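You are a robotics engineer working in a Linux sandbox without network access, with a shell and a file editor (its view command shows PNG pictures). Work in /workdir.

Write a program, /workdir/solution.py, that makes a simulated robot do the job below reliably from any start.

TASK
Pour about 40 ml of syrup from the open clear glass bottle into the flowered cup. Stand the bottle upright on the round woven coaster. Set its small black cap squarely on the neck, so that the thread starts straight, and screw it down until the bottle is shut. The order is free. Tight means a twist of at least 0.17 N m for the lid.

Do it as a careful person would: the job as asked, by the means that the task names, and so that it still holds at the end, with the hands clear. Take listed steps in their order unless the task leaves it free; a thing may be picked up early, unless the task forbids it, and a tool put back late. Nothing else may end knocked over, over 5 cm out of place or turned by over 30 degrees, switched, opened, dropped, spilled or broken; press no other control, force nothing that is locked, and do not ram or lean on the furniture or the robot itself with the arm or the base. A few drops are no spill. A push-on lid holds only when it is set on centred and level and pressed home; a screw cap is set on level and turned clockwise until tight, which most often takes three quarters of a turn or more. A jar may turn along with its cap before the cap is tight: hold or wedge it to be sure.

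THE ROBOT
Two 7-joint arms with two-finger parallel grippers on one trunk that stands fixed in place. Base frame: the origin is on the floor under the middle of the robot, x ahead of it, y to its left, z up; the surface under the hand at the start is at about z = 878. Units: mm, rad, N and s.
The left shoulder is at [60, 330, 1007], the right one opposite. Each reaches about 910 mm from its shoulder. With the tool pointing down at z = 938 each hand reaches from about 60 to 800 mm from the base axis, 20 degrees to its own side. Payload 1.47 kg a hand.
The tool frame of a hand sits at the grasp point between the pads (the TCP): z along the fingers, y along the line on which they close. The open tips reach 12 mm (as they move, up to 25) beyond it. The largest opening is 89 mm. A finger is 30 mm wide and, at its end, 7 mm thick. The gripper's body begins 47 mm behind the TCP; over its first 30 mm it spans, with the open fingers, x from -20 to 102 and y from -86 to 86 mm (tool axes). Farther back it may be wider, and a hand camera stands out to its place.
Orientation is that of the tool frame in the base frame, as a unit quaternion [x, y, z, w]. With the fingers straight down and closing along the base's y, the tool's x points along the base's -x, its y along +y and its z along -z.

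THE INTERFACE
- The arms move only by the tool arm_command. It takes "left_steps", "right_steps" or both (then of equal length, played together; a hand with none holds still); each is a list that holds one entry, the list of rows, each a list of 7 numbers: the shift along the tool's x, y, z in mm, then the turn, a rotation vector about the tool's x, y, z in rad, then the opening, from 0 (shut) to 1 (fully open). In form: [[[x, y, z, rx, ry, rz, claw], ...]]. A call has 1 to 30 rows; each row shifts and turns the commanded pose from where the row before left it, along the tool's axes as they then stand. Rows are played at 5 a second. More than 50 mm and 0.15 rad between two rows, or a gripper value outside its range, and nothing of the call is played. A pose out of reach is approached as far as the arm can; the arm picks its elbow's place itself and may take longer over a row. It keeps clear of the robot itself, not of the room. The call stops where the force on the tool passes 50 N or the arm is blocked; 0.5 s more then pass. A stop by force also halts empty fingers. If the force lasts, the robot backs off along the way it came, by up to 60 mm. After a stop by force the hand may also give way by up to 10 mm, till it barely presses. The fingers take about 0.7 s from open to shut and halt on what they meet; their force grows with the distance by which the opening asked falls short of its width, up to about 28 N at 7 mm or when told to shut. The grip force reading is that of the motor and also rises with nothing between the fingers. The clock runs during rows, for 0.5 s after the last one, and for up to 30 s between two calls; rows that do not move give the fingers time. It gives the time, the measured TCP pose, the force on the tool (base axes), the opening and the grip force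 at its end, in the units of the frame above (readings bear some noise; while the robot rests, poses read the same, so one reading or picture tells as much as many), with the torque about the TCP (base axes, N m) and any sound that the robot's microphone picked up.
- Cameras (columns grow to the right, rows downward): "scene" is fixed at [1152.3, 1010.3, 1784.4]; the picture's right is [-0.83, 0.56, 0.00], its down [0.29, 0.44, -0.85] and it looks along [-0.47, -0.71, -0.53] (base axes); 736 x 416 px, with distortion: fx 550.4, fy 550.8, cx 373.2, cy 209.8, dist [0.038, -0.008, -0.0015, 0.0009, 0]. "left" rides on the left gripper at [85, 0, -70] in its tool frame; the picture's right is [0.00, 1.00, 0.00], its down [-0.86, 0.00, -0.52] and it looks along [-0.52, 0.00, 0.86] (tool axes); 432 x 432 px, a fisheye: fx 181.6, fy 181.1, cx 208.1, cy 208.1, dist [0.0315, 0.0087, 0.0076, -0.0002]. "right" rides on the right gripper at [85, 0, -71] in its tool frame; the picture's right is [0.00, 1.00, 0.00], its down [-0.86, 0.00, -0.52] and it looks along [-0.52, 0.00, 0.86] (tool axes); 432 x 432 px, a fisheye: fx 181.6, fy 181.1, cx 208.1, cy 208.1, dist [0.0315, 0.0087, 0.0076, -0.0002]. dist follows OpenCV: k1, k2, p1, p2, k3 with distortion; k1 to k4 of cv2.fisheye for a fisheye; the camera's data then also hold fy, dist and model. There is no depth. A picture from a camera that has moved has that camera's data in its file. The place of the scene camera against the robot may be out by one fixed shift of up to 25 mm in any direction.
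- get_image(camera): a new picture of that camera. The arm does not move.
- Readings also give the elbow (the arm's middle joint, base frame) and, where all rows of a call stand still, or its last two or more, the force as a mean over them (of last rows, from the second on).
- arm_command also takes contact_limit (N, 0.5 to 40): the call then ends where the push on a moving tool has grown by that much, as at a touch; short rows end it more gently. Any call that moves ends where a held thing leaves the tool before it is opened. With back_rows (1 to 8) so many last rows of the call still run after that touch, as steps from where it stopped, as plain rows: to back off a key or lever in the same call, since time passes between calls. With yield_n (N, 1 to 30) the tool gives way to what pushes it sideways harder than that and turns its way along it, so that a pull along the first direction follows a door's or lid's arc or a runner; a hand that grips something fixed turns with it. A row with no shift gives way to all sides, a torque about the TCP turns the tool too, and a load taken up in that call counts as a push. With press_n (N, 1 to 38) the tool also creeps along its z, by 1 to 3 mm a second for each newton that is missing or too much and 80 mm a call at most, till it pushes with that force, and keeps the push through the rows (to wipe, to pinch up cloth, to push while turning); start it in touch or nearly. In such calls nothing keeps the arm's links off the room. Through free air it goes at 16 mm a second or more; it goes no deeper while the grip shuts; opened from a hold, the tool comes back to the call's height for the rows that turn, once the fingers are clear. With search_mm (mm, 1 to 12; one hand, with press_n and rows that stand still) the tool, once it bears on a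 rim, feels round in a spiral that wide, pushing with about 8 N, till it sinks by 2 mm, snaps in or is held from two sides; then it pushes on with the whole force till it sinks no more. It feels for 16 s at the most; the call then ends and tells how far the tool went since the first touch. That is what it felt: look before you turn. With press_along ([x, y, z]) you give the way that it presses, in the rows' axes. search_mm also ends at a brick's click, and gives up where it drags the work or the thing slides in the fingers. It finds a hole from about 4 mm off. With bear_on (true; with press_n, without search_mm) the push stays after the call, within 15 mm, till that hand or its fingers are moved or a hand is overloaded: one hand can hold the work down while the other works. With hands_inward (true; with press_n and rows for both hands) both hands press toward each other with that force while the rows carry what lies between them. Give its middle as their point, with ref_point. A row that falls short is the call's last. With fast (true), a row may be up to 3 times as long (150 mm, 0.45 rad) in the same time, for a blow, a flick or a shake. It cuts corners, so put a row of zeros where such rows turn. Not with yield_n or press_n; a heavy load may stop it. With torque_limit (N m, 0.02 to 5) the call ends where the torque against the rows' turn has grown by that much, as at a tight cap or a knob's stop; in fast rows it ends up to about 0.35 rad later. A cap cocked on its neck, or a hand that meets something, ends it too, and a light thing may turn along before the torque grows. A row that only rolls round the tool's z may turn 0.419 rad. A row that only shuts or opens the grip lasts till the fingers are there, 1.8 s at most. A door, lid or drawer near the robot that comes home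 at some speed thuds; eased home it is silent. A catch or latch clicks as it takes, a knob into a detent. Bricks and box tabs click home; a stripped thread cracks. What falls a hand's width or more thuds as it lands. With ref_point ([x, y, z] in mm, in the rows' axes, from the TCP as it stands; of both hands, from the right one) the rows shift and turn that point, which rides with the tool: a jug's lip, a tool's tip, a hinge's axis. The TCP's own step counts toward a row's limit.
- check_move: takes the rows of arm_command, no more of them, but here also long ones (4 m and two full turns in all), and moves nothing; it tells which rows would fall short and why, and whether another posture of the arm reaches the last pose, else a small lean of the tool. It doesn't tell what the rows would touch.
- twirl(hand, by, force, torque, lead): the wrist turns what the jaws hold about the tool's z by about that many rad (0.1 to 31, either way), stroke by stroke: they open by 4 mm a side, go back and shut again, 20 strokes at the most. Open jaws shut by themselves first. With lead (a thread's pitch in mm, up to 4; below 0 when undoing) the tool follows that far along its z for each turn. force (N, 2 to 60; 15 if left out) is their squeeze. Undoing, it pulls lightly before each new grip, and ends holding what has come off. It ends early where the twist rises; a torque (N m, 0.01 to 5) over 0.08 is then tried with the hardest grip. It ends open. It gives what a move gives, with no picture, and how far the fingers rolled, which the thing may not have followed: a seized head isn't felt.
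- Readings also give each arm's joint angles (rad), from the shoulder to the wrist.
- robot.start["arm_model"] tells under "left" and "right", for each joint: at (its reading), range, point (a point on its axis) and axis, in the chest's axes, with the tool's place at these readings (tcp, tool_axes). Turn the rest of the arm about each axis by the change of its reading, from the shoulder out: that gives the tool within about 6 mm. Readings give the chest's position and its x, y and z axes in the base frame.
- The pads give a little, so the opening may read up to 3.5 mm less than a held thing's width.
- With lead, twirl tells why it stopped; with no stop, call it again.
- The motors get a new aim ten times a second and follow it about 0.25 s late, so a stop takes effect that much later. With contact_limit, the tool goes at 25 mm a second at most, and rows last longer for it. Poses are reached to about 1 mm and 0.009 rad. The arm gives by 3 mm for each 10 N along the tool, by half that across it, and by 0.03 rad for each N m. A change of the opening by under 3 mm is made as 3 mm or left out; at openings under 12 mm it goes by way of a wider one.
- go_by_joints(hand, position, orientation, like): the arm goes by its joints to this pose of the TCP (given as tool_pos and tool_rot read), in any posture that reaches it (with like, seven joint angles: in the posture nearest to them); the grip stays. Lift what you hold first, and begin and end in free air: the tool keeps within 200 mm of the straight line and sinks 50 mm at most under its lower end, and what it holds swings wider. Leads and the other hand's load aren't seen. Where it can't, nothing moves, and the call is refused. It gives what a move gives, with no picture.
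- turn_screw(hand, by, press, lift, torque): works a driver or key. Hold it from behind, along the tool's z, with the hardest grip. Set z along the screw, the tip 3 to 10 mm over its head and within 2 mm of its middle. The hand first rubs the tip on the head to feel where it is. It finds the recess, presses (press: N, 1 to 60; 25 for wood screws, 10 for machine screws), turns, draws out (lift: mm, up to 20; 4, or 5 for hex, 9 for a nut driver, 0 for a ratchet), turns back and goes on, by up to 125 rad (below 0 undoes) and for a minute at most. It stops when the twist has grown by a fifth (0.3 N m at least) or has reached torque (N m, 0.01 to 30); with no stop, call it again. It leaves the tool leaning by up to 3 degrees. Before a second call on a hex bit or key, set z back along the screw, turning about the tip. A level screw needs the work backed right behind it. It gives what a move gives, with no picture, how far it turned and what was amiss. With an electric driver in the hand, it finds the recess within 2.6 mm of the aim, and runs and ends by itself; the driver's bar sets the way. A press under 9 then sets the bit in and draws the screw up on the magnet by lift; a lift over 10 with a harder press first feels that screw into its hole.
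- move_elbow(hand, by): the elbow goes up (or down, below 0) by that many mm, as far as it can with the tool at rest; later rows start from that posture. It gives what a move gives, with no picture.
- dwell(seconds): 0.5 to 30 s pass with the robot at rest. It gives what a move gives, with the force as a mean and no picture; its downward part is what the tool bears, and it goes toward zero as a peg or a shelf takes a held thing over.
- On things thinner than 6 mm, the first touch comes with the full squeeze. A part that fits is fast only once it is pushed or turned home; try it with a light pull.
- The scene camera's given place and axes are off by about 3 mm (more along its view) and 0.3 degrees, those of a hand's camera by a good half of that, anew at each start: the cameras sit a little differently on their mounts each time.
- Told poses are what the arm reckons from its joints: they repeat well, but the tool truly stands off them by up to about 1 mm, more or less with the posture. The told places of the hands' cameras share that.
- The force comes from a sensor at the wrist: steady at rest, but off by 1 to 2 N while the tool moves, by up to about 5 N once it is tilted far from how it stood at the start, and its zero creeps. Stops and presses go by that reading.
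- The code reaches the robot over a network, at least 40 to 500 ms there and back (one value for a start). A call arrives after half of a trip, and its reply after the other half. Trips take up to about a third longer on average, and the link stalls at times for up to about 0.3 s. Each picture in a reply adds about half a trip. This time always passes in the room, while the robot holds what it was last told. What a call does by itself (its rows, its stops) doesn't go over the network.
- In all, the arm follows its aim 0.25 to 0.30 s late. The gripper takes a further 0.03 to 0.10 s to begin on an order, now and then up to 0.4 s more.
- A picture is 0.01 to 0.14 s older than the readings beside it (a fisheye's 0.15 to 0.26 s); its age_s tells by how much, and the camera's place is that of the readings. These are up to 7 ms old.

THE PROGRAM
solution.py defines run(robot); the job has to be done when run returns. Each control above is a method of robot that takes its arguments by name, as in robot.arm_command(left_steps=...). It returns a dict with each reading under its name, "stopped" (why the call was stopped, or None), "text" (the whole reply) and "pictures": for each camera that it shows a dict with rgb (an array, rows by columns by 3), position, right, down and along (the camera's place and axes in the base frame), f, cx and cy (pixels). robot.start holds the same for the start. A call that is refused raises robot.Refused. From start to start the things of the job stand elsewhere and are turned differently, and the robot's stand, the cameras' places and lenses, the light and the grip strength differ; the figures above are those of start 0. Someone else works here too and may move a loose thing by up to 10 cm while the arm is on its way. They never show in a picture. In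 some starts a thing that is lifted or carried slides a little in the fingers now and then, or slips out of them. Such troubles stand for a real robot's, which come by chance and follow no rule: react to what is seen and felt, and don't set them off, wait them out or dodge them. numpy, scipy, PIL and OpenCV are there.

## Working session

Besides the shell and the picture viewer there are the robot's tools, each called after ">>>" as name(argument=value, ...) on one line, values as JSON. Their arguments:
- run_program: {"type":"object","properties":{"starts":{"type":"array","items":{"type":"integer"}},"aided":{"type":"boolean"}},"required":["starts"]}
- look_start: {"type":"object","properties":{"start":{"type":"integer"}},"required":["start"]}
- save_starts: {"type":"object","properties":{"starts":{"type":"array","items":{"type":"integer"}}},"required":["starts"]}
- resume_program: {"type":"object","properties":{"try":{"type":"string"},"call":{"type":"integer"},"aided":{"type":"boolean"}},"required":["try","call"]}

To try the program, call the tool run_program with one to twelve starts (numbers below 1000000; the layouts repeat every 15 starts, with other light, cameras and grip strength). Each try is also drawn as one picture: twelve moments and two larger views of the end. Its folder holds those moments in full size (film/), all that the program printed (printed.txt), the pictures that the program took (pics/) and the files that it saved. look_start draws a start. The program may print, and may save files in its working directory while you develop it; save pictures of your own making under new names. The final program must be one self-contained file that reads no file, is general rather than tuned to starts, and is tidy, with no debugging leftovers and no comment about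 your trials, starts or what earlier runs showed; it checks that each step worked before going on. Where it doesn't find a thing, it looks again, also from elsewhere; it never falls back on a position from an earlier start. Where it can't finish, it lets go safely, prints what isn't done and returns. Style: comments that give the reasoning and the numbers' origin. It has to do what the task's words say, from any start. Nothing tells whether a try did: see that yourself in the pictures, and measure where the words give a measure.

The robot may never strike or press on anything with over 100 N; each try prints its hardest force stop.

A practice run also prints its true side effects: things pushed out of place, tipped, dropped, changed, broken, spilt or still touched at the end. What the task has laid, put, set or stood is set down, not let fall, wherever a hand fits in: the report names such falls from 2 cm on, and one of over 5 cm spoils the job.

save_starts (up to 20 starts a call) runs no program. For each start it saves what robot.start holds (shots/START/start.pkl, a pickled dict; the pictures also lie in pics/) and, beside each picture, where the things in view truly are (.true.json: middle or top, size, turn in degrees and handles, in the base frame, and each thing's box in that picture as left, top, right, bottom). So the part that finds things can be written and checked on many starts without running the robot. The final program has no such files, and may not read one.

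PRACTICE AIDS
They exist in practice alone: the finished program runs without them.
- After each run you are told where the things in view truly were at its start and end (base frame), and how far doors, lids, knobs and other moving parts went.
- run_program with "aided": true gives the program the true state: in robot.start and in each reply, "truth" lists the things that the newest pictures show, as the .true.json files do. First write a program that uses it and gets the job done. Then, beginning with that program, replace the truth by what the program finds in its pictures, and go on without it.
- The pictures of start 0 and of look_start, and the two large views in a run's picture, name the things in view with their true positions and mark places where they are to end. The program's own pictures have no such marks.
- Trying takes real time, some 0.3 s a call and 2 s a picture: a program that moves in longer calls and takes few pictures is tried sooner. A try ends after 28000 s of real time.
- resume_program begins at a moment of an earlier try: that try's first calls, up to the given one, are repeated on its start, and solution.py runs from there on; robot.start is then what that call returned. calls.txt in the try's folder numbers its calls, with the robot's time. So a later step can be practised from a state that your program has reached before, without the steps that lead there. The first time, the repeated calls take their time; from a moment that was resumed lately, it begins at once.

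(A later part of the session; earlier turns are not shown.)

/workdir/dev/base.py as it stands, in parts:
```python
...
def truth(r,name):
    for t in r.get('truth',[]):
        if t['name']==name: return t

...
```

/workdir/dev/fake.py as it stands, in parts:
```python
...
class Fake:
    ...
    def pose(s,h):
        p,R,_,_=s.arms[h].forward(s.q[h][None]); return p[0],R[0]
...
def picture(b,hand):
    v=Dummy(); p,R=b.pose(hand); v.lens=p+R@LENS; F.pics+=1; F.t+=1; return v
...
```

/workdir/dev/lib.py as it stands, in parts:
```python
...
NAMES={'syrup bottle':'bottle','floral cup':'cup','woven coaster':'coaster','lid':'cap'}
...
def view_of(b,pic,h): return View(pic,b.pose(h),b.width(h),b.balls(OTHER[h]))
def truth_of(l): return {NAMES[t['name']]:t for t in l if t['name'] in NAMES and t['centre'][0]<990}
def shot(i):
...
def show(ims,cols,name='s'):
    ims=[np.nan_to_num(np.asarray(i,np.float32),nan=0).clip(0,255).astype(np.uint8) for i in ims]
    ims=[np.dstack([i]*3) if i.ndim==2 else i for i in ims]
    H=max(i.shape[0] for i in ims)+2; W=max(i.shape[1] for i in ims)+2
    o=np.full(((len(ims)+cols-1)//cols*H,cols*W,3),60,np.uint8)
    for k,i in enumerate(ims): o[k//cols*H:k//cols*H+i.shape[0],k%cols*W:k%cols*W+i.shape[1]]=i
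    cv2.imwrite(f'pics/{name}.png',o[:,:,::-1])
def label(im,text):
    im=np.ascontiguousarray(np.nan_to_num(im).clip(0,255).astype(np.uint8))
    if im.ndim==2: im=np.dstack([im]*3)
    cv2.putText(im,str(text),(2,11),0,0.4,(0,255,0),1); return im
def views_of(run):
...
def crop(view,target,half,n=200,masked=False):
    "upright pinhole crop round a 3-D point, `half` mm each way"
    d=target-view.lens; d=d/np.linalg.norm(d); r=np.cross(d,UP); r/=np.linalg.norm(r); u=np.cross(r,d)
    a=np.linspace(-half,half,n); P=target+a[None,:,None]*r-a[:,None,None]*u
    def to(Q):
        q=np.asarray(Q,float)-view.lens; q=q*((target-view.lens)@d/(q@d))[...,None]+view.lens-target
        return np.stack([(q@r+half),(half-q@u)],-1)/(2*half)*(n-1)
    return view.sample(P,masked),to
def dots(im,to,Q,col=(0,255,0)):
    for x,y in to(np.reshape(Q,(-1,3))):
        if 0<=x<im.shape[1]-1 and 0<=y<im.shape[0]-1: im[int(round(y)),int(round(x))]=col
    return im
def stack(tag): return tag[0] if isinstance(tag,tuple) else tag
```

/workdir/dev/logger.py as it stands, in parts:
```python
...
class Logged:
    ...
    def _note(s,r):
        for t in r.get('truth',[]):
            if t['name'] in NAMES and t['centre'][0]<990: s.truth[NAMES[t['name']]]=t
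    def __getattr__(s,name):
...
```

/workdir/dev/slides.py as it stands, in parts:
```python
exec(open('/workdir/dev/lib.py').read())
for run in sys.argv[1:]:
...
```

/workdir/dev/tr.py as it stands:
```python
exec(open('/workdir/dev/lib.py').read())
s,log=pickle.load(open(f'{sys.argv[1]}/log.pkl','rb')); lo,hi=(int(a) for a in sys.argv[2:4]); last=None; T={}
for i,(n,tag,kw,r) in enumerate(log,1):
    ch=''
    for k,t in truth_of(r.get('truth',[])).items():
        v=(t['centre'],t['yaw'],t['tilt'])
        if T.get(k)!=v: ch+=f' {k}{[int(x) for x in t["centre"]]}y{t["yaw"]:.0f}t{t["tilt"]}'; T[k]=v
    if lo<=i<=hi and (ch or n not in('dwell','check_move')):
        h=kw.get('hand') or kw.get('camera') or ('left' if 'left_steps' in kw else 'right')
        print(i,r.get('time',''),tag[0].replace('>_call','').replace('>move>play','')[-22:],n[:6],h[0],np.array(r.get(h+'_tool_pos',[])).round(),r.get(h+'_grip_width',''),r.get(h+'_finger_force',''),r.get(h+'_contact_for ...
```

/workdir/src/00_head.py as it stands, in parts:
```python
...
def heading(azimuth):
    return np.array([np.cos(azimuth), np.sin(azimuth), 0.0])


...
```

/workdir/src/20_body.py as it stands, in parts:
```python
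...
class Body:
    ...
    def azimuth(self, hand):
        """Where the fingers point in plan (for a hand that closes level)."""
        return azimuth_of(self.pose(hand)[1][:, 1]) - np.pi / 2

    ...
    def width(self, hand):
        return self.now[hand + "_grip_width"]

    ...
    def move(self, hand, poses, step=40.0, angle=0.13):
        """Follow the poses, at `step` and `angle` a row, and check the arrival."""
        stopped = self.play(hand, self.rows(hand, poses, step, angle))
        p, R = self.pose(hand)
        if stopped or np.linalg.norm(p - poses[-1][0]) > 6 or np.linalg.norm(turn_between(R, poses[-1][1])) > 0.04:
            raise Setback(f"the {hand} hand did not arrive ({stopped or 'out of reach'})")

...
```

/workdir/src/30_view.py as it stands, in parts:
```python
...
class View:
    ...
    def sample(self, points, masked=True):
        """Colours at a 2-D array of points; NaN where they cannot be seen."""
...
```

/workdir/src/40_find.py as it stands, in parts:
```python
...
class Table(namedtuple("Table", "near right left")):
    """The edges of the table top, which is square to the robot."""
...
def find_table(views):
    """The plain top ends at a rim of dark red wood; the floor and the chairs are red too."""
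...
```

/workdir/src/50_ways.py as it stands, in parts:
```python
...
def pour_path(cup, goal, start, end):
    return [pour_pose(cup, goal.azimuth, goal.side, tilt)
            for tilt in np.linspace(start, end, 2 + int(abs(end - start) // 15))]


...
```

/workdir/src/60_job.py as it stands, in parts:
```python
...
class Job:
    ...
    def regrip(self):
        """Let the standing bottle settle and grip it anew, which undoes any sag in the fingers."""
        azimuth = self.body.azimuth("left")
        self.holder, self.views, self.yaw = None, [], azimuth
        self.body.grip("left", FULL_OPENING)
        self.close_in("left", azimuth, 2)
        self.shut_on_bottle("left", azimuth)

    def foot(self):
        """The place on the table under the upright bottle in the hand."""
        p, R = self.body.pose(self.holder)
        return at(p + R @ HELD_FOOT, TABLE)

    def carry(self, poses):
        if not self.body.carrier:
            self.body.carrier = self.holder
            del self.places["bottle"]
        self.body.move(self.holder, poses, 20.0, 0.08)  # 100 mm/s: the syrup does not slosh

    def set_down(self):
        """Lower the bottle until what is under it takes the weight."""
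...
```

View /workdir/pics/s.png

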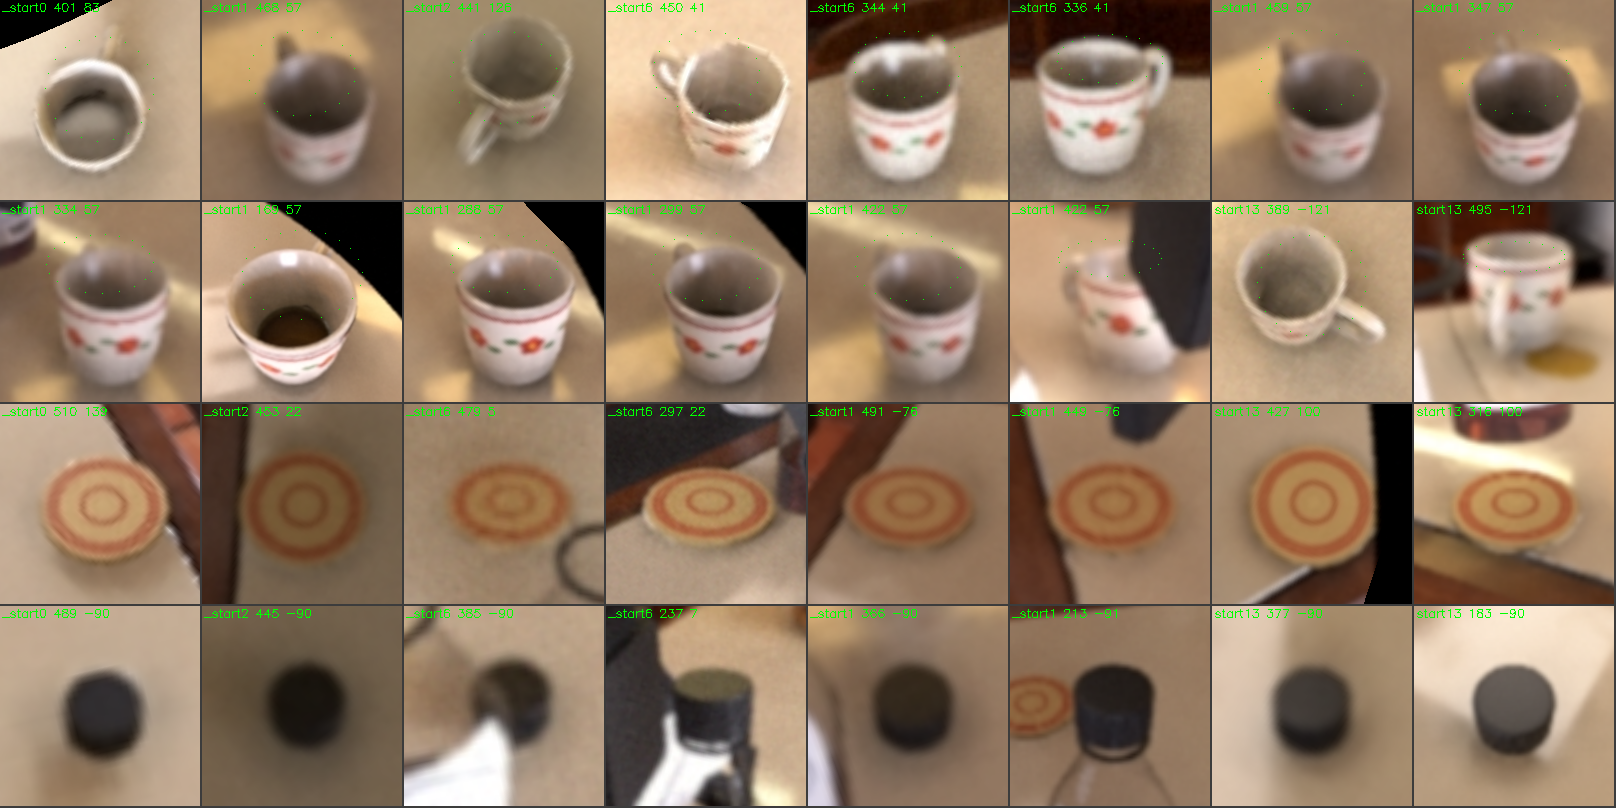

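```bash
cd /workdir; cat >> dev/lib.py <<'E'
COLS=[(255,80,80),(80,255,80),(100,140,255),(255,255,80),(255,80,255),(80,255,255),(255,255,255),(255,160,60)]
def plot(curves,w=520,h=340,title=''):
    im=np.zeros((h,w,3),np.uint8); X=np.concatenate([np.asarray(c[0],float) for c in curves]); Y=np.concatenate([np.asarray(c[1],float) for c in curves])
    x0,x1,y0,y1=np.nanmin(X),np.nanmax(X),np.nanmin(Y),np.nanmax(Y)
    for k in range(9):
        x=30+k*(w-40)//8; cv2.line(im,(x,0),(x,h-14),(50,50,50)); cv2.putText(im,f'{x0+(x1-x0)*k/8:.3g}',(x-12,h-2),0,0.35,(200,200,200))
    for k in range(5):
        y=h-20-k*(h-30)//4; cv2.line(im,(30,y),(w,y),(50,50,50)); cv2.putText(im,f'{y0+(y1-y0)*k/4:.3g}',(0,y),0,0.35,(200,200,200))
    for k,(x,y,*m) in enumerate(curves):
        p=np.column_stack([30+(np.asarray(x)-x0)/(x1-x0)*(w-40),h-20-(np.asarray(y)-y0)/(y1-y0+1e-9)*(h-30)]); p=p[np.isfinite(p).all(1)].astype(np.int32)
        if m:
            for q in p: cv2.circle(im,tuple(map(int,q)),2,COLS[k%8],-1)
        else: cv2.polylines(im,[p],False,COLS[k%8])
    cv2.putText(im,title,(40,12),0,0.45,(255,255,255)); return im
E
cat > /tmp/a.py <<'E'
exec(open('/workdir/dev/lib.py').read())
ims=[]
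for j,run in enumerate(('runs/010_start1','runs/010_start13')):
    V=[v for v in views_of(run) if 'regrip' in v[0][0]]; C=[[],[],[]]
    for tag,h,v,T,now in V[:7]:
        f=at(T['bottle']['centre'],TABLE); yaw=rad(T['bottle']['yaw']); a=heading(yaw)
        if a@(f-v.lens)<0: a=-a
        b=np.cross(UP,a); lat=np.linspace(-10,10,21)
        depth=np.sqrt(1-(lat/SYRUP_B)**2)
        d=np.arange(25,50,0.25); P=f+lat[None,:,None]*b-(d[:,None]-SYRUP_A+SYRUP_A*depth[None])[...,None]*a+3*UP
        g=v.sample(P).mean(axis=(1,2)); C[0].append((d,g))
        hs=np.arange(10,50,0.25); P=f+lat[None,:,None]*b+(SYRUP_A*depth)[None,:,None]*a+hs[:,None,None]*UP
        g2=v.sample(P).mean(axis=(1,2)); C[1].append((hs,g2))
        P=f+np.arange(-35,35,.25)[:,None,None]*b+np.linspace(6,12,5)[None,:,None]*UP
        C[2].append((np.arange(-35,35,.25),v.sample(P).mean(axis=(1,2))))
        def edge(x,g):
            gr=ndimage.gaussian_filter1d(g,3,order=1); k=np.argmax(gr); w=np.clip(gr-gr[k]/2,0,None)*(abs(x-x[k])<3); return (w@x)/w.sum()
        print(run,f,round(edge(d,g),2),round(edge(hs,g2),2), v.lens)
    ims+=[plot(c) for c in C]
show(ims,3)
E
python3 /tmp/a.py
```

```text
runs/010_start1 [711.  46. 880.] 36.15 36.29 [546.2  72.  983.2]
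runs/010_start1 [712.  44. 880.] 35.69 36.56 [546.7  72.3 984.1]
runs/010_start1 [712.  44. 880.] 35.66 36.28 [546.8  70.5 983.4]
runs/010_start1 [712.  46. 880.] 35.42 36.62 [545.9  72.6 982.7]
runs/010_start1 [713.  45. 880.] 35.95 36.2 [546.8  70.8 984. ]
runs/010_start1 [708.  45. 880.] 37.17 34.12 [547.3  71.8 984.4]
runs/010_start1 [713.  45. 880.] 37.54 27.66 [547.5  72.4 983.5]
runs/010_start13 [650. 101. 880.] 37.02 34.04 [503.9  17.  983.9]
runs/010_start13 [651. 102. 880.] 36.78 33.83 [505.1  15.9 984.8]
runs/010_start13 [650. 101. 880.] 37.29 34.11 [504.1  16.9 984.7]
runs/010_start13 [652. 102. 880.] 37.02 34.03 [504.1  16.8 984.5]
runs/010_start13 [651. 102. 880.] 37.09 33.91 [504.3  17.6 984.6]
runs/010_start13 [651. 104. 880.] 37.32 32.74 [504.8  15.7 983.2]
runs/010_start13 [653. 105. 880.] 37.52 31.99 [503.8  17.7 984.9]
```

View /workdir/pics/s.png

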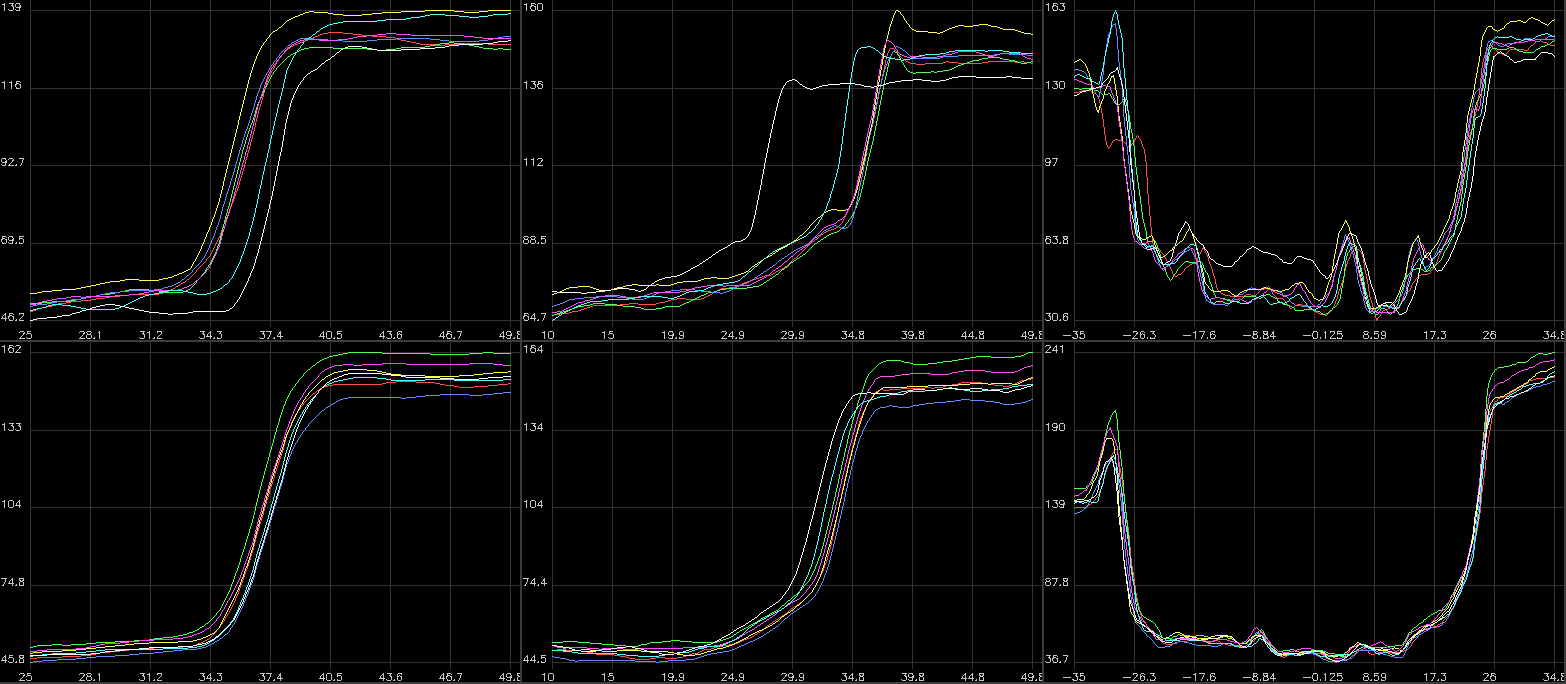

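```bash
cd /workdir; grep -E "^flow" runs/010_start1/printed.txt | cut -c1-150; python3 dev/tr.py runs/010_start1 44 66 | cut -c1-170
python3 - <<'E'
import re
p='/workdir/dev/lib.py'; s=open(p).read()
s=s.replace("def truth_of(l): return {NAMES[t['name']]:t for t in l if t['name'] in NAMES and t['centre'][0]<990}",
"def axis_of(t): return {**t,'centre':list(np.array(t['centre'])-19.5*heading(rad(t['yaw'])))} if t['name']=='floral cup' else t\ndef truth_of(l): return {NAMES[t['name']]:axis_of(t) for t in l if t['name'] in NAMES and t['centre'][0]<990}")
open(p,'w').write(s)
p='/workdir/dev/logger.py'; s=open(p).read()
s=s.replace("s.truth[NAMES[t['name']]]=t","s.truth[NAMES[t['name']]]={**t,'centre':list(np.array(t['centre'])-19.5*heading(rad(t['yaw'])))} if t['name']=='floral cup' else t")
open(p,'w').write(s)
E
cat > /tmp/a.py <<'E'
exec(open('/workdir/dev/lib.py').read())
ims=[]
name='cup'
for run in ('runs/008_start0','runs/008_start2','runs/009_start6','runs/010_start1','runs/010_start13'):
    last=[]
    for tag,h,v,T,now in views_of(run):
        s=stack(tag)
        if name in T and all(np.linalg.norm(v.lens-l)>60 for l in last):
            c=np.array(T[name]['centre'])
            if not np.isfinite(v.sample(c[None,None])).all() or np.linalg.norm(c-v.lens)>410: continue
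            last.append(v.lens); im,to=crop(v,c,60,280); H=np.array([heading(a) for a in np.arange(0,6.28,0.1)])
            dots(im,to,c+[0,0,34]+35*H); dots(im,to,c-[0,0,34]+27*H,(0,0,255))
            ims.append(label(im,f"{run[-7:]} {np.linalg.norm(c-v.lens):.0f} {T[name]['yaw']:.0f}"))
print(len(ims)); show(ims[:18],6)
E
python3 /tmp/a.py
```

```text
flow 98.0 [-2.22, -2.2, -2.2, -2.21] 87 [703.0, -7.0, 1006.0]
flow 133.0 [-2.05, -2.03, -2.05, -2.05] 89 [703.0, -6.0, 1003.0]
flow 167.0 [-2.23, -2.2, -2.16, -2.21] 90 [702.0, -3.0, 1003.0]
flow 202.3 [-2.06, -2.01, -1.99, -2.01] 92 [703.0, -8.0, 1002.0]
flow 239.2 [-2.51, -2.5, -2.49, -2.49] 94 [697.0, -5.0, 1002.0]
flow 273.6 [-2.23, -2.15, -2.1, -2.08] 95 [702.0, -9.0, 1001.0]
44 73.8 e_vantage>go_to_one_of arm_co r [ 610. -178. 1151.] 88.7 0.1 [0.5, 0.1, -0.2]  
46  r>look>observe>picture get_im r []     
47 76.6 pour>regrip>grip>play arm_co l [705.  45. 958.] 88.4 0.1 [0.0, -0.1, 0.4]   bottle[711, 46, 971]y-5t0
48 78.7 pour>regrip>close_in arm_co l [654.  54. 995.] 88.4 0.0 [-0.2, -0.3, 0.8]  
50  ose_in>observe>picture get_im l []     
51 82.3 >regrip>shut_on_bottle arm_co l [705.  48. 955.] 88.4 0.1 [-0.2, 0.1, 0.5]  
52 84.3 ut_on_bottle>grip>play arm_co l [705.  48. 956.] 52.0 27.8 [-0.4, -1.1, 0.8]   bottle[711, 48, 972]y-4t0
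53 89.1 pour>pulse>carry arm_co l [ 698.    8. 1040.] 51.7 26.5 [-0.7, 0.1, -2.3]   bottle[701, -7, 1044]y-8t75
55  >pulse>observe>picture get_im r []     
56 92.5 pour>pulse arm_co l [ 700.    8. 1004.] 51.7 26.5 [-1.0, 0.2, -1.9]   bottle[703, -7, 1006]y-10t87
58  pour>pulse get_im r []     
62 100.4 pour>pulse arm_co l [ 698.    7. 1040.] 51.7 26.4 [-0.4, -0.1, -1.9]   bottle[701, -7, 1045]y-8t75
63 104.9 pour>pulse>carry arm_co l [ 705.   44. 1001.] 51.7 26.8 [-0.4, -0.7, -2.8]   bottle[711, 44, 1016]y-2t0
64 110.6 ur>set_down>lower>play arm_co l [706.  44. 956.] 51.7 26.6 [-0.8, 0.0, 0.0] STOP  bottle[712, 44, 972]y-2t0
65 111.9 pour>regrip>grip>play arm_co l [706.  44. 956.] 88.7 0.1 [-0.6, -0.1, 0.4]   bottle[712, 44, 971]y-2t0
66 113.3 pour>regrip>close_in arm_co l [655.  54. 995.] 88.7 0.1 [-0.1, 0.2, 0.0]  
16
```

View /workdir/pics/s.png

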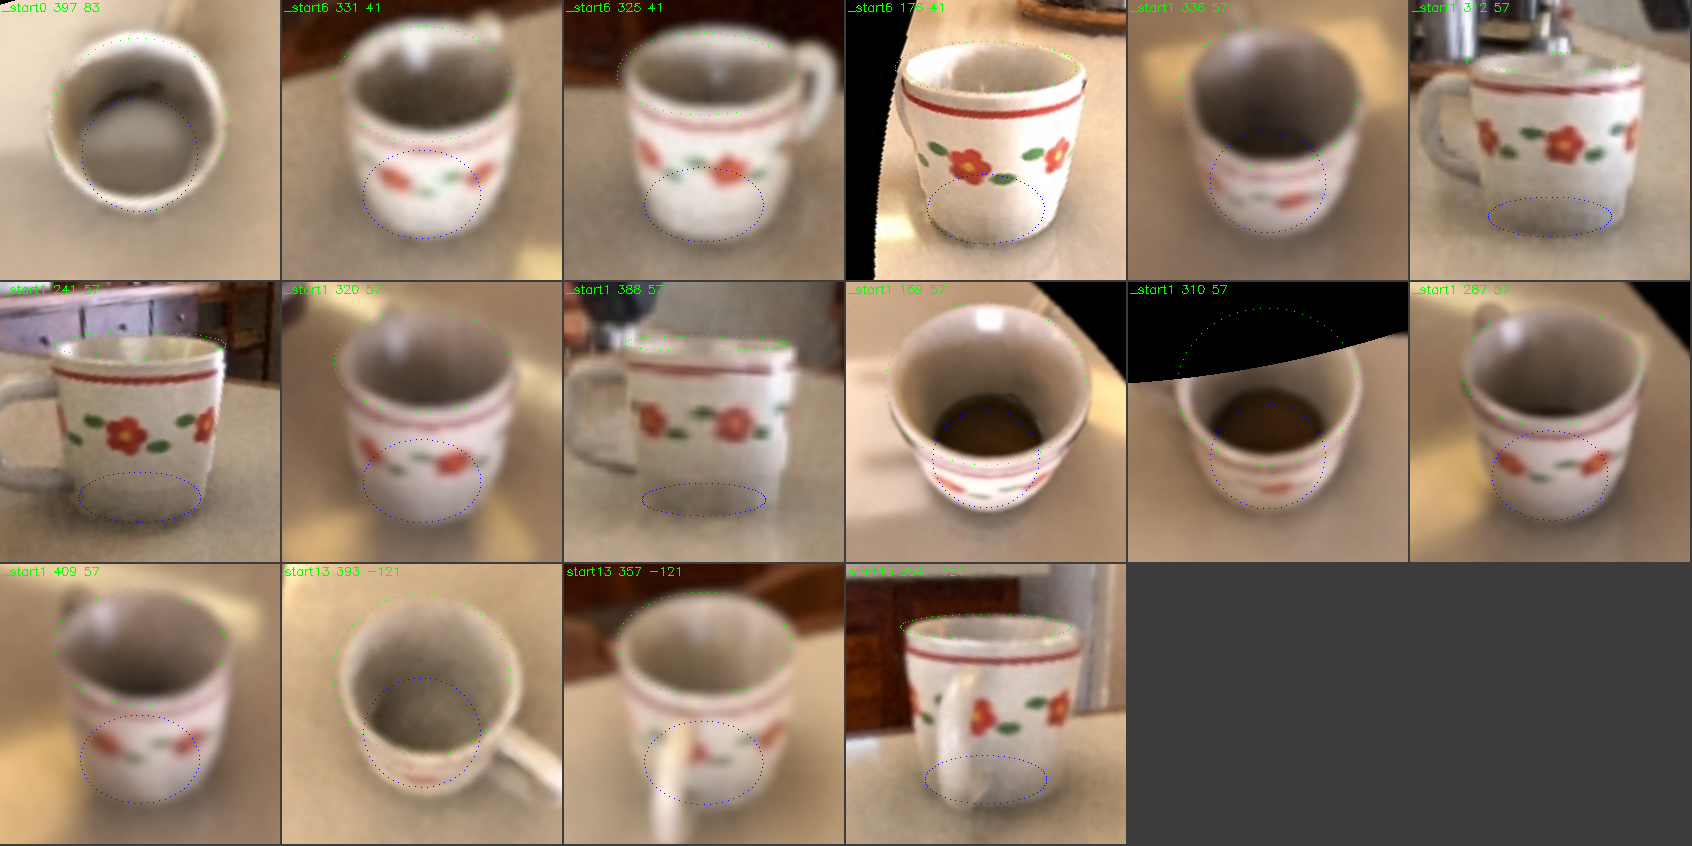

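```bash
cd /workdir; cat > dev/resume.py <<'E'
"resume.py RUN CALL script.py [extras]: solution.py that goes on from a call of a logged run; script defines go(job)"
exec(open('/workdir/dev/lib.py').read())
run_,call,script=sys.argv[1:4]
s,log=pickle.load(open(f'{run_}/log.pkl','rb')); tag=log[int(call)][1]
table=find_table([v[2] for v in views_of(run_)[:2]])
src=''.join(open(f).read() for f in sorted(glob.glob('src/*.py')))
src+=f'''
def run(robot):
    robot.start={{**robot.start,'arm_model':{s['arm_model']!r}}}
    job=Job(robot); job.table=Table(*{[float(x) for x in table]!r}); job.places.update({{k:np.array(v) for k,v in { {k:v.tolist() for k,v in tag[2].items()}!r}.items()}})
    b=job.body; b.carrier={tag[1]!r}
    for h in HANDS:
        shut=b.now[h+'_finger_force']>10; b.claw[h]=0.0 if shut else min(b.width(h)/88,1.0)
        if shut and b.width(h)>42: job.holder=h
    go(job)
'''
for f in ['dev/logger.py',*sys.argv[4:],script]: src+=open(f).read()
open('solution.py','w').write(src); print(tag[0],tag[1:],table)
E
cat > /tmp/go.py <<'E'

def go(job):
    b=job.body; cup=at(ROBOT.truth['cup']['centre'],TABLE); job.places['cup']=cup
    az=b.azimuth('left'); side=np.sign(heading(az+np.pi/2)@(cup-job.foot())); goal=Goal(job.foot(),az,[],0,side)
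    job.carry(pour_path(cup,goal,0,DRY_TILT)); last=DRY_TILT
    for tilt in (91,93,93.5,94,94.5,95,95.5,96,97,98,99,100):
        b.move('left',pour_path(cup,goal,last,tilt),10.0,0.04); last=tilt; F=[]
        for k in range(10 if tilt in(94,95,96,98) else 6):
            r=b.call('dwell',seconds=0.8); F.append(r['left_mean force'][2])
        t=ROBOT.truth['bottle']
        print(tilt,round(np.degrees(np.arccos((b.pose('left')[1]@HELD_AXES)[2,2])),2),t['tilt'],r['time'],F,r['left_wrist_torque'])
        if tilt in (94,96): b.picture('right')
    b.move('left',pour_path(cup,goal,last,DRY_TILT),10.0,0.08); job.carry(pour_path(cup,goal,DRY_TILT,0)); job.set_down(); job.regrip()
    b.picture('right')
E
python3 dev/resume.py runs/010_start1 52 /tmp/go.py dev/aid1.py
```

```text
pour>pulse>carry>move>play>_call ('left', {'cup': array([ 685., -104.,  880.]), 'cap': array([ 580., -200.,  880.]), 'coaster': array([415., 110., 880.]), 'tray': array([1176.,  -48.,  880.])}) Table(near=np.float64(376.0), right=np.float64(-368.0), left=np.float64(272.0))
```

>>> resume_program(try="010_start1", call=52, aided=true)

```text
start 1: the program ran to its end; ended at 253 s after 116 calls; force stops 0; side effects: syrup bottle is still touched; picture: runs/012_start1/film.png
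truly, at the start (base frame, mm): syrup bottle middle [497.0, -187.0, 971.0], turned -42.0 degrees; floral cup middle [685.0, -104.0, 914.0], turned 57.0 degrees; woven coaster middle [415.0, 110.0, 883.0], turned -76.0 degrees; lid middle [580.0, -200.0, 891.0], turned -90.0 degrees
truly, at the end (base frame, mm): syrup bottle middle [702.0, 31.0, 972.0], turned -1.0 degrees; floral cup middle [685.0, -104.0, 914.0], turned 57.0 degrees; woven coaster middle [415.0, 110.0, 883.0], turned -76.0 degrees; lid middle [580.0, -200.0, 891.0], turned -90.0 degrees; cinnamon shaker middle [1088.0, -19.0, 952.0], turned -90.0 degrees; salt mill top middle [1070.0, -78.0, 1078.0], turned to 0.0 degrees (shut 0.0, open 360.0); barley coffee jar middle [1135.0, 38.0, 985.0], turned -55.0 degrees
truly, parts that move: salt mill top turns from 0 (shut) to 360 (open) degrees: 0 at the start, 0 to 0 on the way, 0 at the end
91 91.19 91 100.1 [-1.88, -1.87, -1.87, -1.88, -1.88, -1.88] [-0.06, 0.14, 0.08]
93 92.83 93 109.7 [-2.14, -2.16, -2.2, -2.22, -2.28, -2.29] [-0.05, 0.1, 0.06]
93.5 93.33 93 119.3 [-2.48, -2.48, -2.5, -2.54, -2.51, -2.5] [-0.03, 0.06, 0.05]
94 94.17 94 134.9 [-2.47, -2.48, -2.51, -2.49, -2.48, -2.46, -2.44, -2.46, -2.47, -2.52] [-0.02, 0.06, 0.05]
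94.5 94.75 95 145.9 [-2.52, -2.54, -2.52, -2.51, -2.5, -2.47] [-0.03, 0.06, 0.01]
95 94.71 95 161.3 [-2.39, -2.39, -2.36, -2.38, -2.37, -2.36, -2.36, -2.32, -2.3, -2.27] [-0.03, 0.09, 0.01]
95.5 95.33 95 170.9 [-2.09, -2.05, -2.08, -2.11, -2.13, -2.1] [-0.04, 0.12, 0.11]
96 96.24 96 186.2 [-2.41, -2.4, -2.39, -2.42, -2.42, -2.37, -2.37, -2.39, -2.4, -2.42] [-0.03, 0.06, 0.04]
97 97.01 97 197.1 [-2.34, -2.16, -2.13, -2.15, -2.12, -2.09] [-0.01, 0.07, 0.03]
98 97.65 98 212.3 [-2.1, -2.0, -2.01, -2.01, -2.02, -2.02, -2.01, -2.0, -2.03, -2.0] [0.0, 0.06, 0.05]
99 99.36 99 221.9 [-1.89, -1.91, -1.9, -1.89, -1.89, -1.9] [-0.02, 0.07, 0.05]
100 99.99 100 231.6 [-1.93, -1.95, -1.97, -1.99, -1.98, -1.98] [-0.01, 0.07, 0.0]
calls 116 time 252.7
```

```bash
cd /workdir; cat > /tmp/a.py <<'E'
exec(open('/workdir/dev/lib.py').read())
V=views_of('runs/012_start1'); ims=[]
for tag,h,v,T,now in V:
    c=np.array(T['cup']['centre']); ims.append(crop(v,c,90,400)[0])
    if h=='left':
        f=at(T['bottle']['centre'],TABLE); yaw=rad(T['bottle']['yaw']); a=heading(yaw); b=np.cross(UP,a); lat=np.linspace(-10,10,21)
        depth=np.sqrt(1-(lat/SYRUP_B)**2)
        d=np.arange(25,50,0.25); P=f+lat[None,:,None]*b-(d[:,None]-SYRUP_A+SYRUP_A*depth[None])[...,None]*a+3*UP
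        g=v.sample(P).mean(axis=(1,2))
        hs=np.arange(0,50,0.25); P=f+lat[None,:,None]*b+(SYRUP_A*depth)[None,:,None]*a+hs[:,None,None]*UP
        g2=v.sample(P).mean(axis=(1,2)); ims+=[plot([(d,g),(hs,g2)],400,400),crop(v,f+20*UP,60,400)[0]]
show(ims,3)
E
python3 /tmp/a.py
```

```text
(no output)
```

View /workdir/pics/s.png

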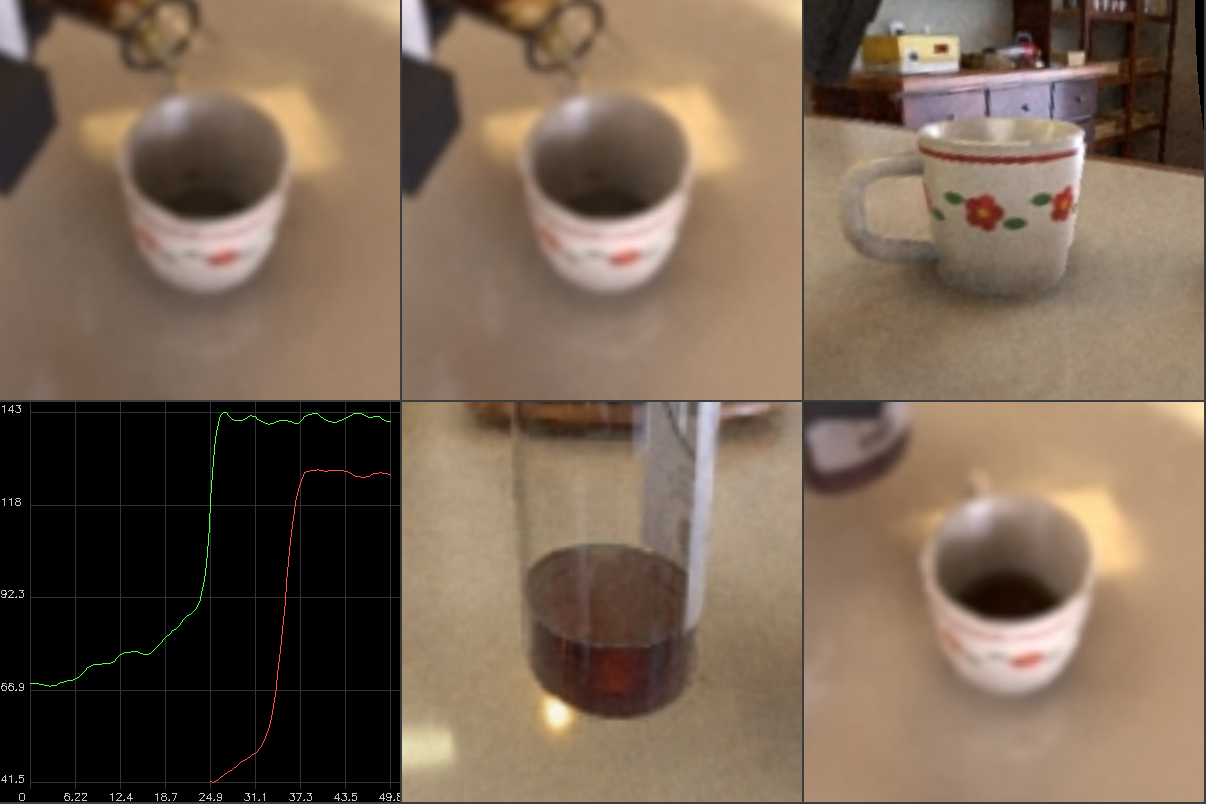

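```bash
cd /workdir; cat runs/004_start6/printed.txt | cut -c1-220 | head -70; ls dev/*.py | xargs wc -l | tail -30
```

```text
t=6.1 joints right at [ 300.1 -560.2 1250. ] q [-1.19 -0.32  0.3   1.5   0.1   1.94  2.27] like None None
t=10.6 joints left at [ 423.   -93.3 1079.6] q [ 1.69 -0.12 -0.66  2.05  2.32 -0.21  0.81] like [ 1.7  -0.12 -0.68  2.03  2.41 -0.21  0.71] None
t=13.4 left at [ 490.6 -180.7  970.3] err [-0.32 -0.64  0.3 ] rot [ 0.11  0.14 -0.03] q [ 1.02  0.37 -0.1   1.74  2.68  0.02  0.51] F [0.4, 2.5, -0.9] w 88.8
grip left 0 52.4 28.0 [0.3, 2.6, -0.6] None
    table 21.2 [0.39, 2.69, -0.67] 52.4
t=22.7 left at [ 491.8 -180.   995.4] err [0.88 0.06 0.4 ] rot [-0.15  0.03 -0.43] q [ 0.93  0.34  0.01  1.72  2.58 -0.04  0.57] F [0.6, 2.7, -3.3] w 52.4
    air 25.5 [0.38, 2.6, -3.73] 52.4
every row is in reach
t=32.4 left at [773.5 288.4 995.2] err [-2.78  1.18  0.2 ] rot [-0.02 -0.43  0.28] q [-0.2   0.75 -0.02  1.19  1.13  1.28  1.3 ] F [1.5, 2.1, -3.9] w 52.4
    up 35.2 [1.16, 2.51, -3.83] 52.4
t=38.9 joints right at [ 668.8   97.4 1050.1] q [ 0.67  0.89 -0.4   0.64  0.62  1.37  2.29] like [ 0.68  0.91 -0.46  0.61  0.67  1.39  2.28] None
t=44.0 left at [759.4 266.6 969. ] err [ 0.25 -0.2  -0.4 ] rot [-0.15  0.33 -0.29] q [ 0.05  0.45  0.15  1.72  1.76  0.01 -0.3 ] F [-0.9, 2.4, -3.3] w 52.1
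    ref 47.8 [-0.49, 2.18, -3.38] 52.1
t=50.2 left at [759.3 267.5 975. ] err [-0.11  0.39  0.39] rot [0.16 0.08 0.08] q [ 0.25  0.45 -0.09  1.66  2.25  0.03 -0.79] F [-0.8, 2.2, -3.6] w 52.1
    82 51.9 [-0.67, 2.24, -3.51] 52.1
    82 54.0 [-0.66, 2.25, -3.51] 52.1
    82 55.7 [-0.67, 2.25, -3.51] 52.1
    82 57.5 [-0.68, 2.24, -3.51] 52.1
t=58.9 left at [759.3 267.  968.8] err [ 0.15  0.2  -0.6 ] rot [ 0.07 -0.14  0.05] q [-0.02  0.46  0.24  1.69  1.85 -0.03 -0.42] F [-0.9, 2.5, -3.9] w 52.1
    ref 62.6 [-0.48, 2.02, -3.39] 52.1
poured N 82 -0.01
t=64.5 left at [759.7 266.2 977.6] err [ 0.45 -0.72  0.76] rot [ 0.01  0.02 -0.08] q [ 0.32  0.46 -0.18  1.65  2.41  0.05 -0.96] F [-0.7, 2.3, -3.6] w 52.1
    85 66.2 [-0.68, 2.28, -3.44] 52.1
    85 68.3 [-0.69, 2.27, -3.43] 52.1
    85 70.0 [-0.69, 2.27, -3.43] 52.1
    85 71.8 [-0.69, 2.25, -3.43] 52.1
t=73.2 left at [758.8 267.2 969.1] err [-0.35  0.4  -0.3 ] rot [-0.32 -0.05  0.12] q [-0.12  0.47  0.36  1.68  1.87 -0.07 -0.47] F [-0.2, 1.9, -3.6] w 52.1
    ref 76.9 [-0.57, 1.96, -3.38] 52.1
poured N 85 0.0
t=78.7 left at [758.9 267.2 978.5] err [-0.14  0.52  0.19] rot [0.05 0.18 0.  ] q [ 0.36  0.46 -0.23  1.65  2.52  0.06 -1.08] F [-0.8, 2.0, -3.5] w 52.1
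    87 80.4 [-0.74, 2.22, -3.59] 52.1
    87 82.5 [-0.76, 2.24, -3.58] 52.1
    87 84.2 [-0.76, 2.23, -3.6] 52.1
    87 86.0 [-0.74, 2.22, -3.58] 52.1
t=87.5 left at [758.8 267.  969.6] err [-0.35  0.2   0.2 ] rot [ 0.28 -0.16  0.34] q [-0.16  0.49  0.42  1.66  1.92 -0.1  -0.55] F [-0.6, 2.2, -3.4] w 52.1
    ref 91.2 [-0.57, 1.97, -3.48] 52.1
poured N 87 -0.1
t=93.1 left at [759.5 267.5 979.4] err [ 0.73  1.15 -0.37] rot [-0.08 -0.08 -0.06] q [ 0.41  0.46 -0.3   1.66  2.6   0.09 -1.17] F [-0.7, 2.0, -3.6] w 52.1
    89 94.8 [-0.68, 2.18, -3.44] 52.1
    89 96.9 [-0.64, 2.16, -3.45] 52.1
    89 98.6 [-0.64, 2.16, -3.46] 52.1
    89 100.3 [-0.63, 2.18, -3.47] 52.1
t=102.1 left at [759.4 266.9 969.5] err [0.25 0.1  0.1 ] rot [-0.16 -0.07 -0.37] q [-0.18  0.49  0.45  1.67  1.86 -0.09 -0.5 ] F [-0.3, 2.2, -3.2] w 52.1
    ref 105.9 [-0.48, 2.07, -3.38] 52.1
poured N 89 0.0
t=107.9 left at [758.5 266.6 981.1] err [-0.1   0.45  0.6 ] rot [-0.01  0.1   0.16] q [ 0.45  0.46 -0.35  1.67  2.64  0.09 -1.21] F [-0.6, 2.3, -3.5] w 52.1
    90 109.6 [-0.63, 2.08, -3.57] 52.1
    90 111.6 [-0.64, 2.08, -3.59] 52.1
    90 113.4 [-0.65, 2.07, -3.59] 52.1
    90 115.1 [-0.63, 2.08, -3.58] 52.1
t=117.6 left at [759.6 268.  969.4] err [ 0.45  1.2  -0.  ] rot [ 0.15 -0.14 -0.09] q [-0.2   0.5   0.47  1.65  1.92 -0.11 -0.57] F [-0.7, 2.2, -3.5] w 52.1
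    ref 121.4 [-0.58, 1.99, -3.42] 52.1
poured N 90 -0.04
t=124.2 left at [757.8 265.1 982.7] err [-0.62 -0.84  0.58] rot [-0.18  0.15  0.12] q [ 0.47  0.46 -0.38  1.67  2.68  0.1  -1.24] F [-0.9, 2.0, -3.5] w 52.1
    91 125.9 [-0.75, 2.1, -3.39] 52.1
    91 128.0 [-0.73, 2.1, -3.39] 52.1
    91 129.8 [-0.76, 2.1, -3.38] 52.1
    91 131.5 [-0.78, 2.1, -3.37] 52.1
t=133.3 left at [759.5 267.1 970.5] err [0.35 0.3  1.1 ] rot [ 0.13 -0.22  0.09] q [-0.16  0.49  0.42  1.66  1.91 -0.09 -0.54] F [-0.2, 1.9, -3.3] w 52.1
    ref 137.0 [-0.57, 1.88, -3.39] 52.1
poured N 91 -0.01
t=139.0 left at [758.4 265.6 982.9] err [ 0.18 -0.1  -0.84] rot [ 0.13  0.18 -0.22] q [ 0.5   0.46 -0.41  1.68  2.69  0.12 -1.26] F [-0.7, 2.1, -3.7] w 52.1
    92 140.8 [-0.81, 2.06, -3.51] 52.1
    92 142.9 [-0.82, 2.05, -3.53] 52.1
    92 144.6 [-0.8, 2.09, -3.52] 52.1
    92 146.3 [-0.8, 2.08, -3.51] 52.1
t=147.9 left at [758.5 266.4 968.2] err [-0.65 -0.4  -1.2 ] rot [-0.13 -0.22  0.22] q [-0.18  0.5   0.45  1.64  1.98 -0.1  -0.61] F [-0.4, 1.6, -4.5] w 52.1
    ref 151.7 [-0.58, 1.91, -3.44] 52.1
poured N 92 -0.06
t=153.8 left at [758.1 266.3 985.8] err [0.1  0.87 0.45] rot [-0.08  0.14 -0.09] q [ 0.51  0.46 -0.43  1.68  2.73  0.12 -1.3 ] F [-0.6, 2.0, -3.6] w 52.1
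   24 dev/aid1.py
  165 dev/base.py
   27 dev/d1.py
   31 dev/e1.py
   25 dev/e2.py
   39 dev/e3.py
   42 dev/e4.py
   21 dev/e5.py
   22 dev/e6.py
    6 dev/ed.py
   84 dev/fake.py
   30 dev/geo.py
   66 dev/lib.py
   30 dev/logger.py
   18 dev/resume.py
   19 dev/sheet.py
   17 dev/slides.py
   12 dev/t1.py
   22 dev/t2.py
   19 dev/t3.py
   28 dev/t4.py
   14 dev/t5.py
   14 dev/t6.py
    9 dev/t7.py
    9 dev/t8.py
   10 dev/tr.py
  803 total
```

```bash
cd /workdir; grep -E "poured|^    (9|10)[0-9] " runs/004_start6/printed.txt | cut -c1-100 | tail -32; tail -5 runs/004_start6/printed.txt | cut -c1-200; cat dev/e2.py | head -30 | cut -c1-250
```

```text
    91 131.5 [-0.78, 2.1, -3.37] 52.1
poured N 91 -0.01
    92 140.8 [-0.81, 2.06, -3.51] 52.1
    92 142.9 [-0.82, 2.05, -3.53] 52.1
    92 144.6 [-0.8, 2.09, -3.52] 52.1
    92 146.3 [-0.8, 2.08, -3.51] 52.1
poured N 92 -0.06
    93 155.6 [-0.59, 2.06, -3.57] 52.1
    93 157.7 [-0.61, 2.06, -3.54] 52.1
    93 159.4 [-0.6, 2.08, -3.54] 52.1
    93 161.2 [-0.61, 2.07, -3.54] 52.1
poured N 93 0.04
    94 170.4 [-0.55, 2.23, -3.34] 52.1
    94 172.6 [-0.56, 2.24, -3.3] 52.1
    94 174.3 [-0.57, 2.22, -3.31] 52.1
    94 176.1 [-0.55, 2.23, -3.32] 52.1
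poured N 94 0.11
    95 186.6 [-0.65, 2.05, -3.19] 51.5
    95 188.6 [-0.68, 2.09, -3.1] 51.5
    95 190.4 [-0.7, 2.05, -3.08] 51.5
    95 192.2 [-0.7, 2.04, -3.08] 51.5
poured N 95 0.47
    96 202.8 [-0.86, 2.15, -3.05] 51.5
    96 204.9 [-0.89, 2.16, -3.01] 51.5
    96 206.7 [-0.88, 2.15, -3.01] 51.5
    96 208.4 [-0.89, 2.15, -3.01] 51.5
poured N 96 0.47
    98 218.1 [-0.75, 1.99, -2.99] 51.5
    98 220.2 [-0.77, 1.99, -2.91] 51.5
    98 221.9 [-0.77, 1.99, -2.91] 51.5
    98 223.6 [-0.75, 2.01, -2.91] 51.5
poured N 98 0.59
t=226.2 left at [758.6 265.4 970.5] err [-0.55 -1.4   1.1 ] rot [ 0.43 -0.11  0.24] q [-0.18  0.5   0.45  1.65  1.94 -0.12 -0.58] F [-0.7, 2.0, -2.8] w 51.5
    ref 230.0 [-0.76, 1.86, -2.79] 51.5
poured N 98 0.59
t=236.9 left at [777.5 288.3 994.7] err [ 1.22  1.08 -0.3 ] rot [ 0.27 -0.15 -0.14] q [-0.29  0.78  0.14  1.15  1.01  1.24  1.35] F [1.1, 2.5, -2.8] w 51.5
    up 239.7 [0.96, 2.47, -2.84] 51.5

def run(robot):
    b=Bot(robot)
    try:
        h='left'
        def chk(poses):
            rows=b.rows(h,poses,step=1000,turn=1.5)
            t=time.time(); r=b.call('check_move',left_steps=[rows]); print('CHECK',len(rows),round(time.time()-t,2),{k:v for k,v in r.items() if k!='truth'})
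        P=np.radians(30)
        chk([(np.array([500,100,1150.]),side_rot(-1,P))])
        chk([(np.array([1000,100,1150.]),side_rot(0,P))])
        chk([(np.array([700,330,1150.]),side_rot(0,P))])
        chk([(np.array([700,330,1150.]),side_rot(0,P)),(np.array([700,330,1150.]),side_rot(0,P)@rz(1.5))])
        chk([(np.array([700,330,1150.]),side_rot(0,P)),(np.array([700,330,1150.]),side_rot(0,P)@rz(-1.5))])
        b.joints('right',np.array([250,-500,1250.]),side_rot(0,np.pi/2))
        k=b.kin[h]
        for seed in ([0.5,.3,0,2,-1.0,-.8,-2.0],[0.5,.3,0,1.8,1.8,.6,1.2]):
            p=np.array([600,150,1120.]);R=side_rot(-1.1,P)
            q=k.ik(p,R,seed); b.joints(h,p,R,q)
            for i in range(3): b.move(h,[(p+[0,0,1-2*(i%2)],R)],hold=5)
            for i in range(4): b.move(h,[(p+[0,0,30-60*(i%2)],R)],step=10)
            for a in (-0.9,-0.7,-0.5,-0.3,-0.1,0.1,-0.3,-0.7,-1.1): b.move(h,[(p,side_rot(a,P))])
            for a in (0.4,0.8,1.2,1.6,0.8,0,-0.4,-0.8,-1.2,-1.6,-0.8,0): b.move(h,[(p,R@rz(a))])
    finally:
        b.save()
```

```bash
cd /workdir; cat > src/45_level.py <<'E'


def rise_of(values, profile):
    """Where a profile of brightness rises most steeply, to a fraction of a pixel."""
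    slope = np.nan_to_num(ndimage.gaussian_filter1d(profile, 3, order=1))
    peak = np.argmax(slope)
    return np.average(values, weights=np.maximum(slope - slope[peak] / 2, 1e-9) * (np.abs(values - values[peak]) < 3))


def read_level(view, foot, yaw):
    ahead = heading(yaw) * np.sign(heading(yaw) @ (foot - view.lens))
    across = np.linspace(-10, 10, 21)[:, None]
    line, bulge = across * np.cross(UP, ahead), SYRUP_A * np.sqrt(1 - (across / SYRUP_B) ** 2) * ahead
    nearer = np.arange(-10, 10, 0.25)
    front = view.sample(foot + line - bulge + SYRUP_FLOOR * UP - nearer[:, None, None] * ahead)
    foot = foot - rise_of(nearer, front.mean(axis=(1, 2))) * ahead
    heights = np.arange(5, 60, 0.25)
    back = view.sample(foot + line + bulge + heights[:, None, None] * UP)
    return rise_of(heights, back.mean(axis=(1, 2)))
E
cat > /tmp/go.py <<'E'

exec(SRC45)
def go(job):
    b=job.body; cup=at(ROBOT.truth['cup']['centre'],TABLE); job.places['cup']=cup
    az=b.azimuth('left'); side=np.sign(heading(az+np.pi/2)@(cup-job.foot())); goal=Goal(job.foot(),az,[],0,side)
    for tilt in (0,93,94,95,96.5,99,102,106,111,117):
        if tilt:
            job.carry(pour_path(cup,goal,0,DRY_TILT))
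            b.move('left',pour_path(cup,goal,DRY_TILT,tilt),10.0,0.04)
            b.robot.get_image(camera='right')
            r=b.call('dwell',seconds=3.7); t=ROBOT.truth['bottle']
            print(tilt,round(np.degrees(np.arccos((b.pose('left')[1]@HELD_AXES)[2,2])),2),t['tilt'],t['centre'],r['time'])
            b.move('left',pour_path(cup,goal,tilt,DRY_TILT),10.0,0.08); job.carry(pour_path(cup,goal,DRY_TILT,0)); job.set_down()
        job.regrip(); print('   level',read_level(job.views[-1],job.places['bottle'],job.yaw))
    b.picture('right')
E
python3 - <<'E'
s=open('/tmp/go.py').read().replace('exec(SRC45)',open('/workdir/src/45_level.py').read()); open('/tmp/go.py','w').write(s)
E
python3 dev/resume.py runs/010_start1 52 /tmp/go.py dev/aid1.py
```

```text
pour>pulse>carry>move>play>_call ('left', {'cup': array([ 685., -104.,  880.]), 'cap': array([ 580., -200.,  880.]), 'coaster': array([415., 110., 880.]), 'tray': array([1176.,  -48.,  880.])}) Table(near=np.float64(376.0), right=np.float64(-368.0), left=np.float64(272.0))
```

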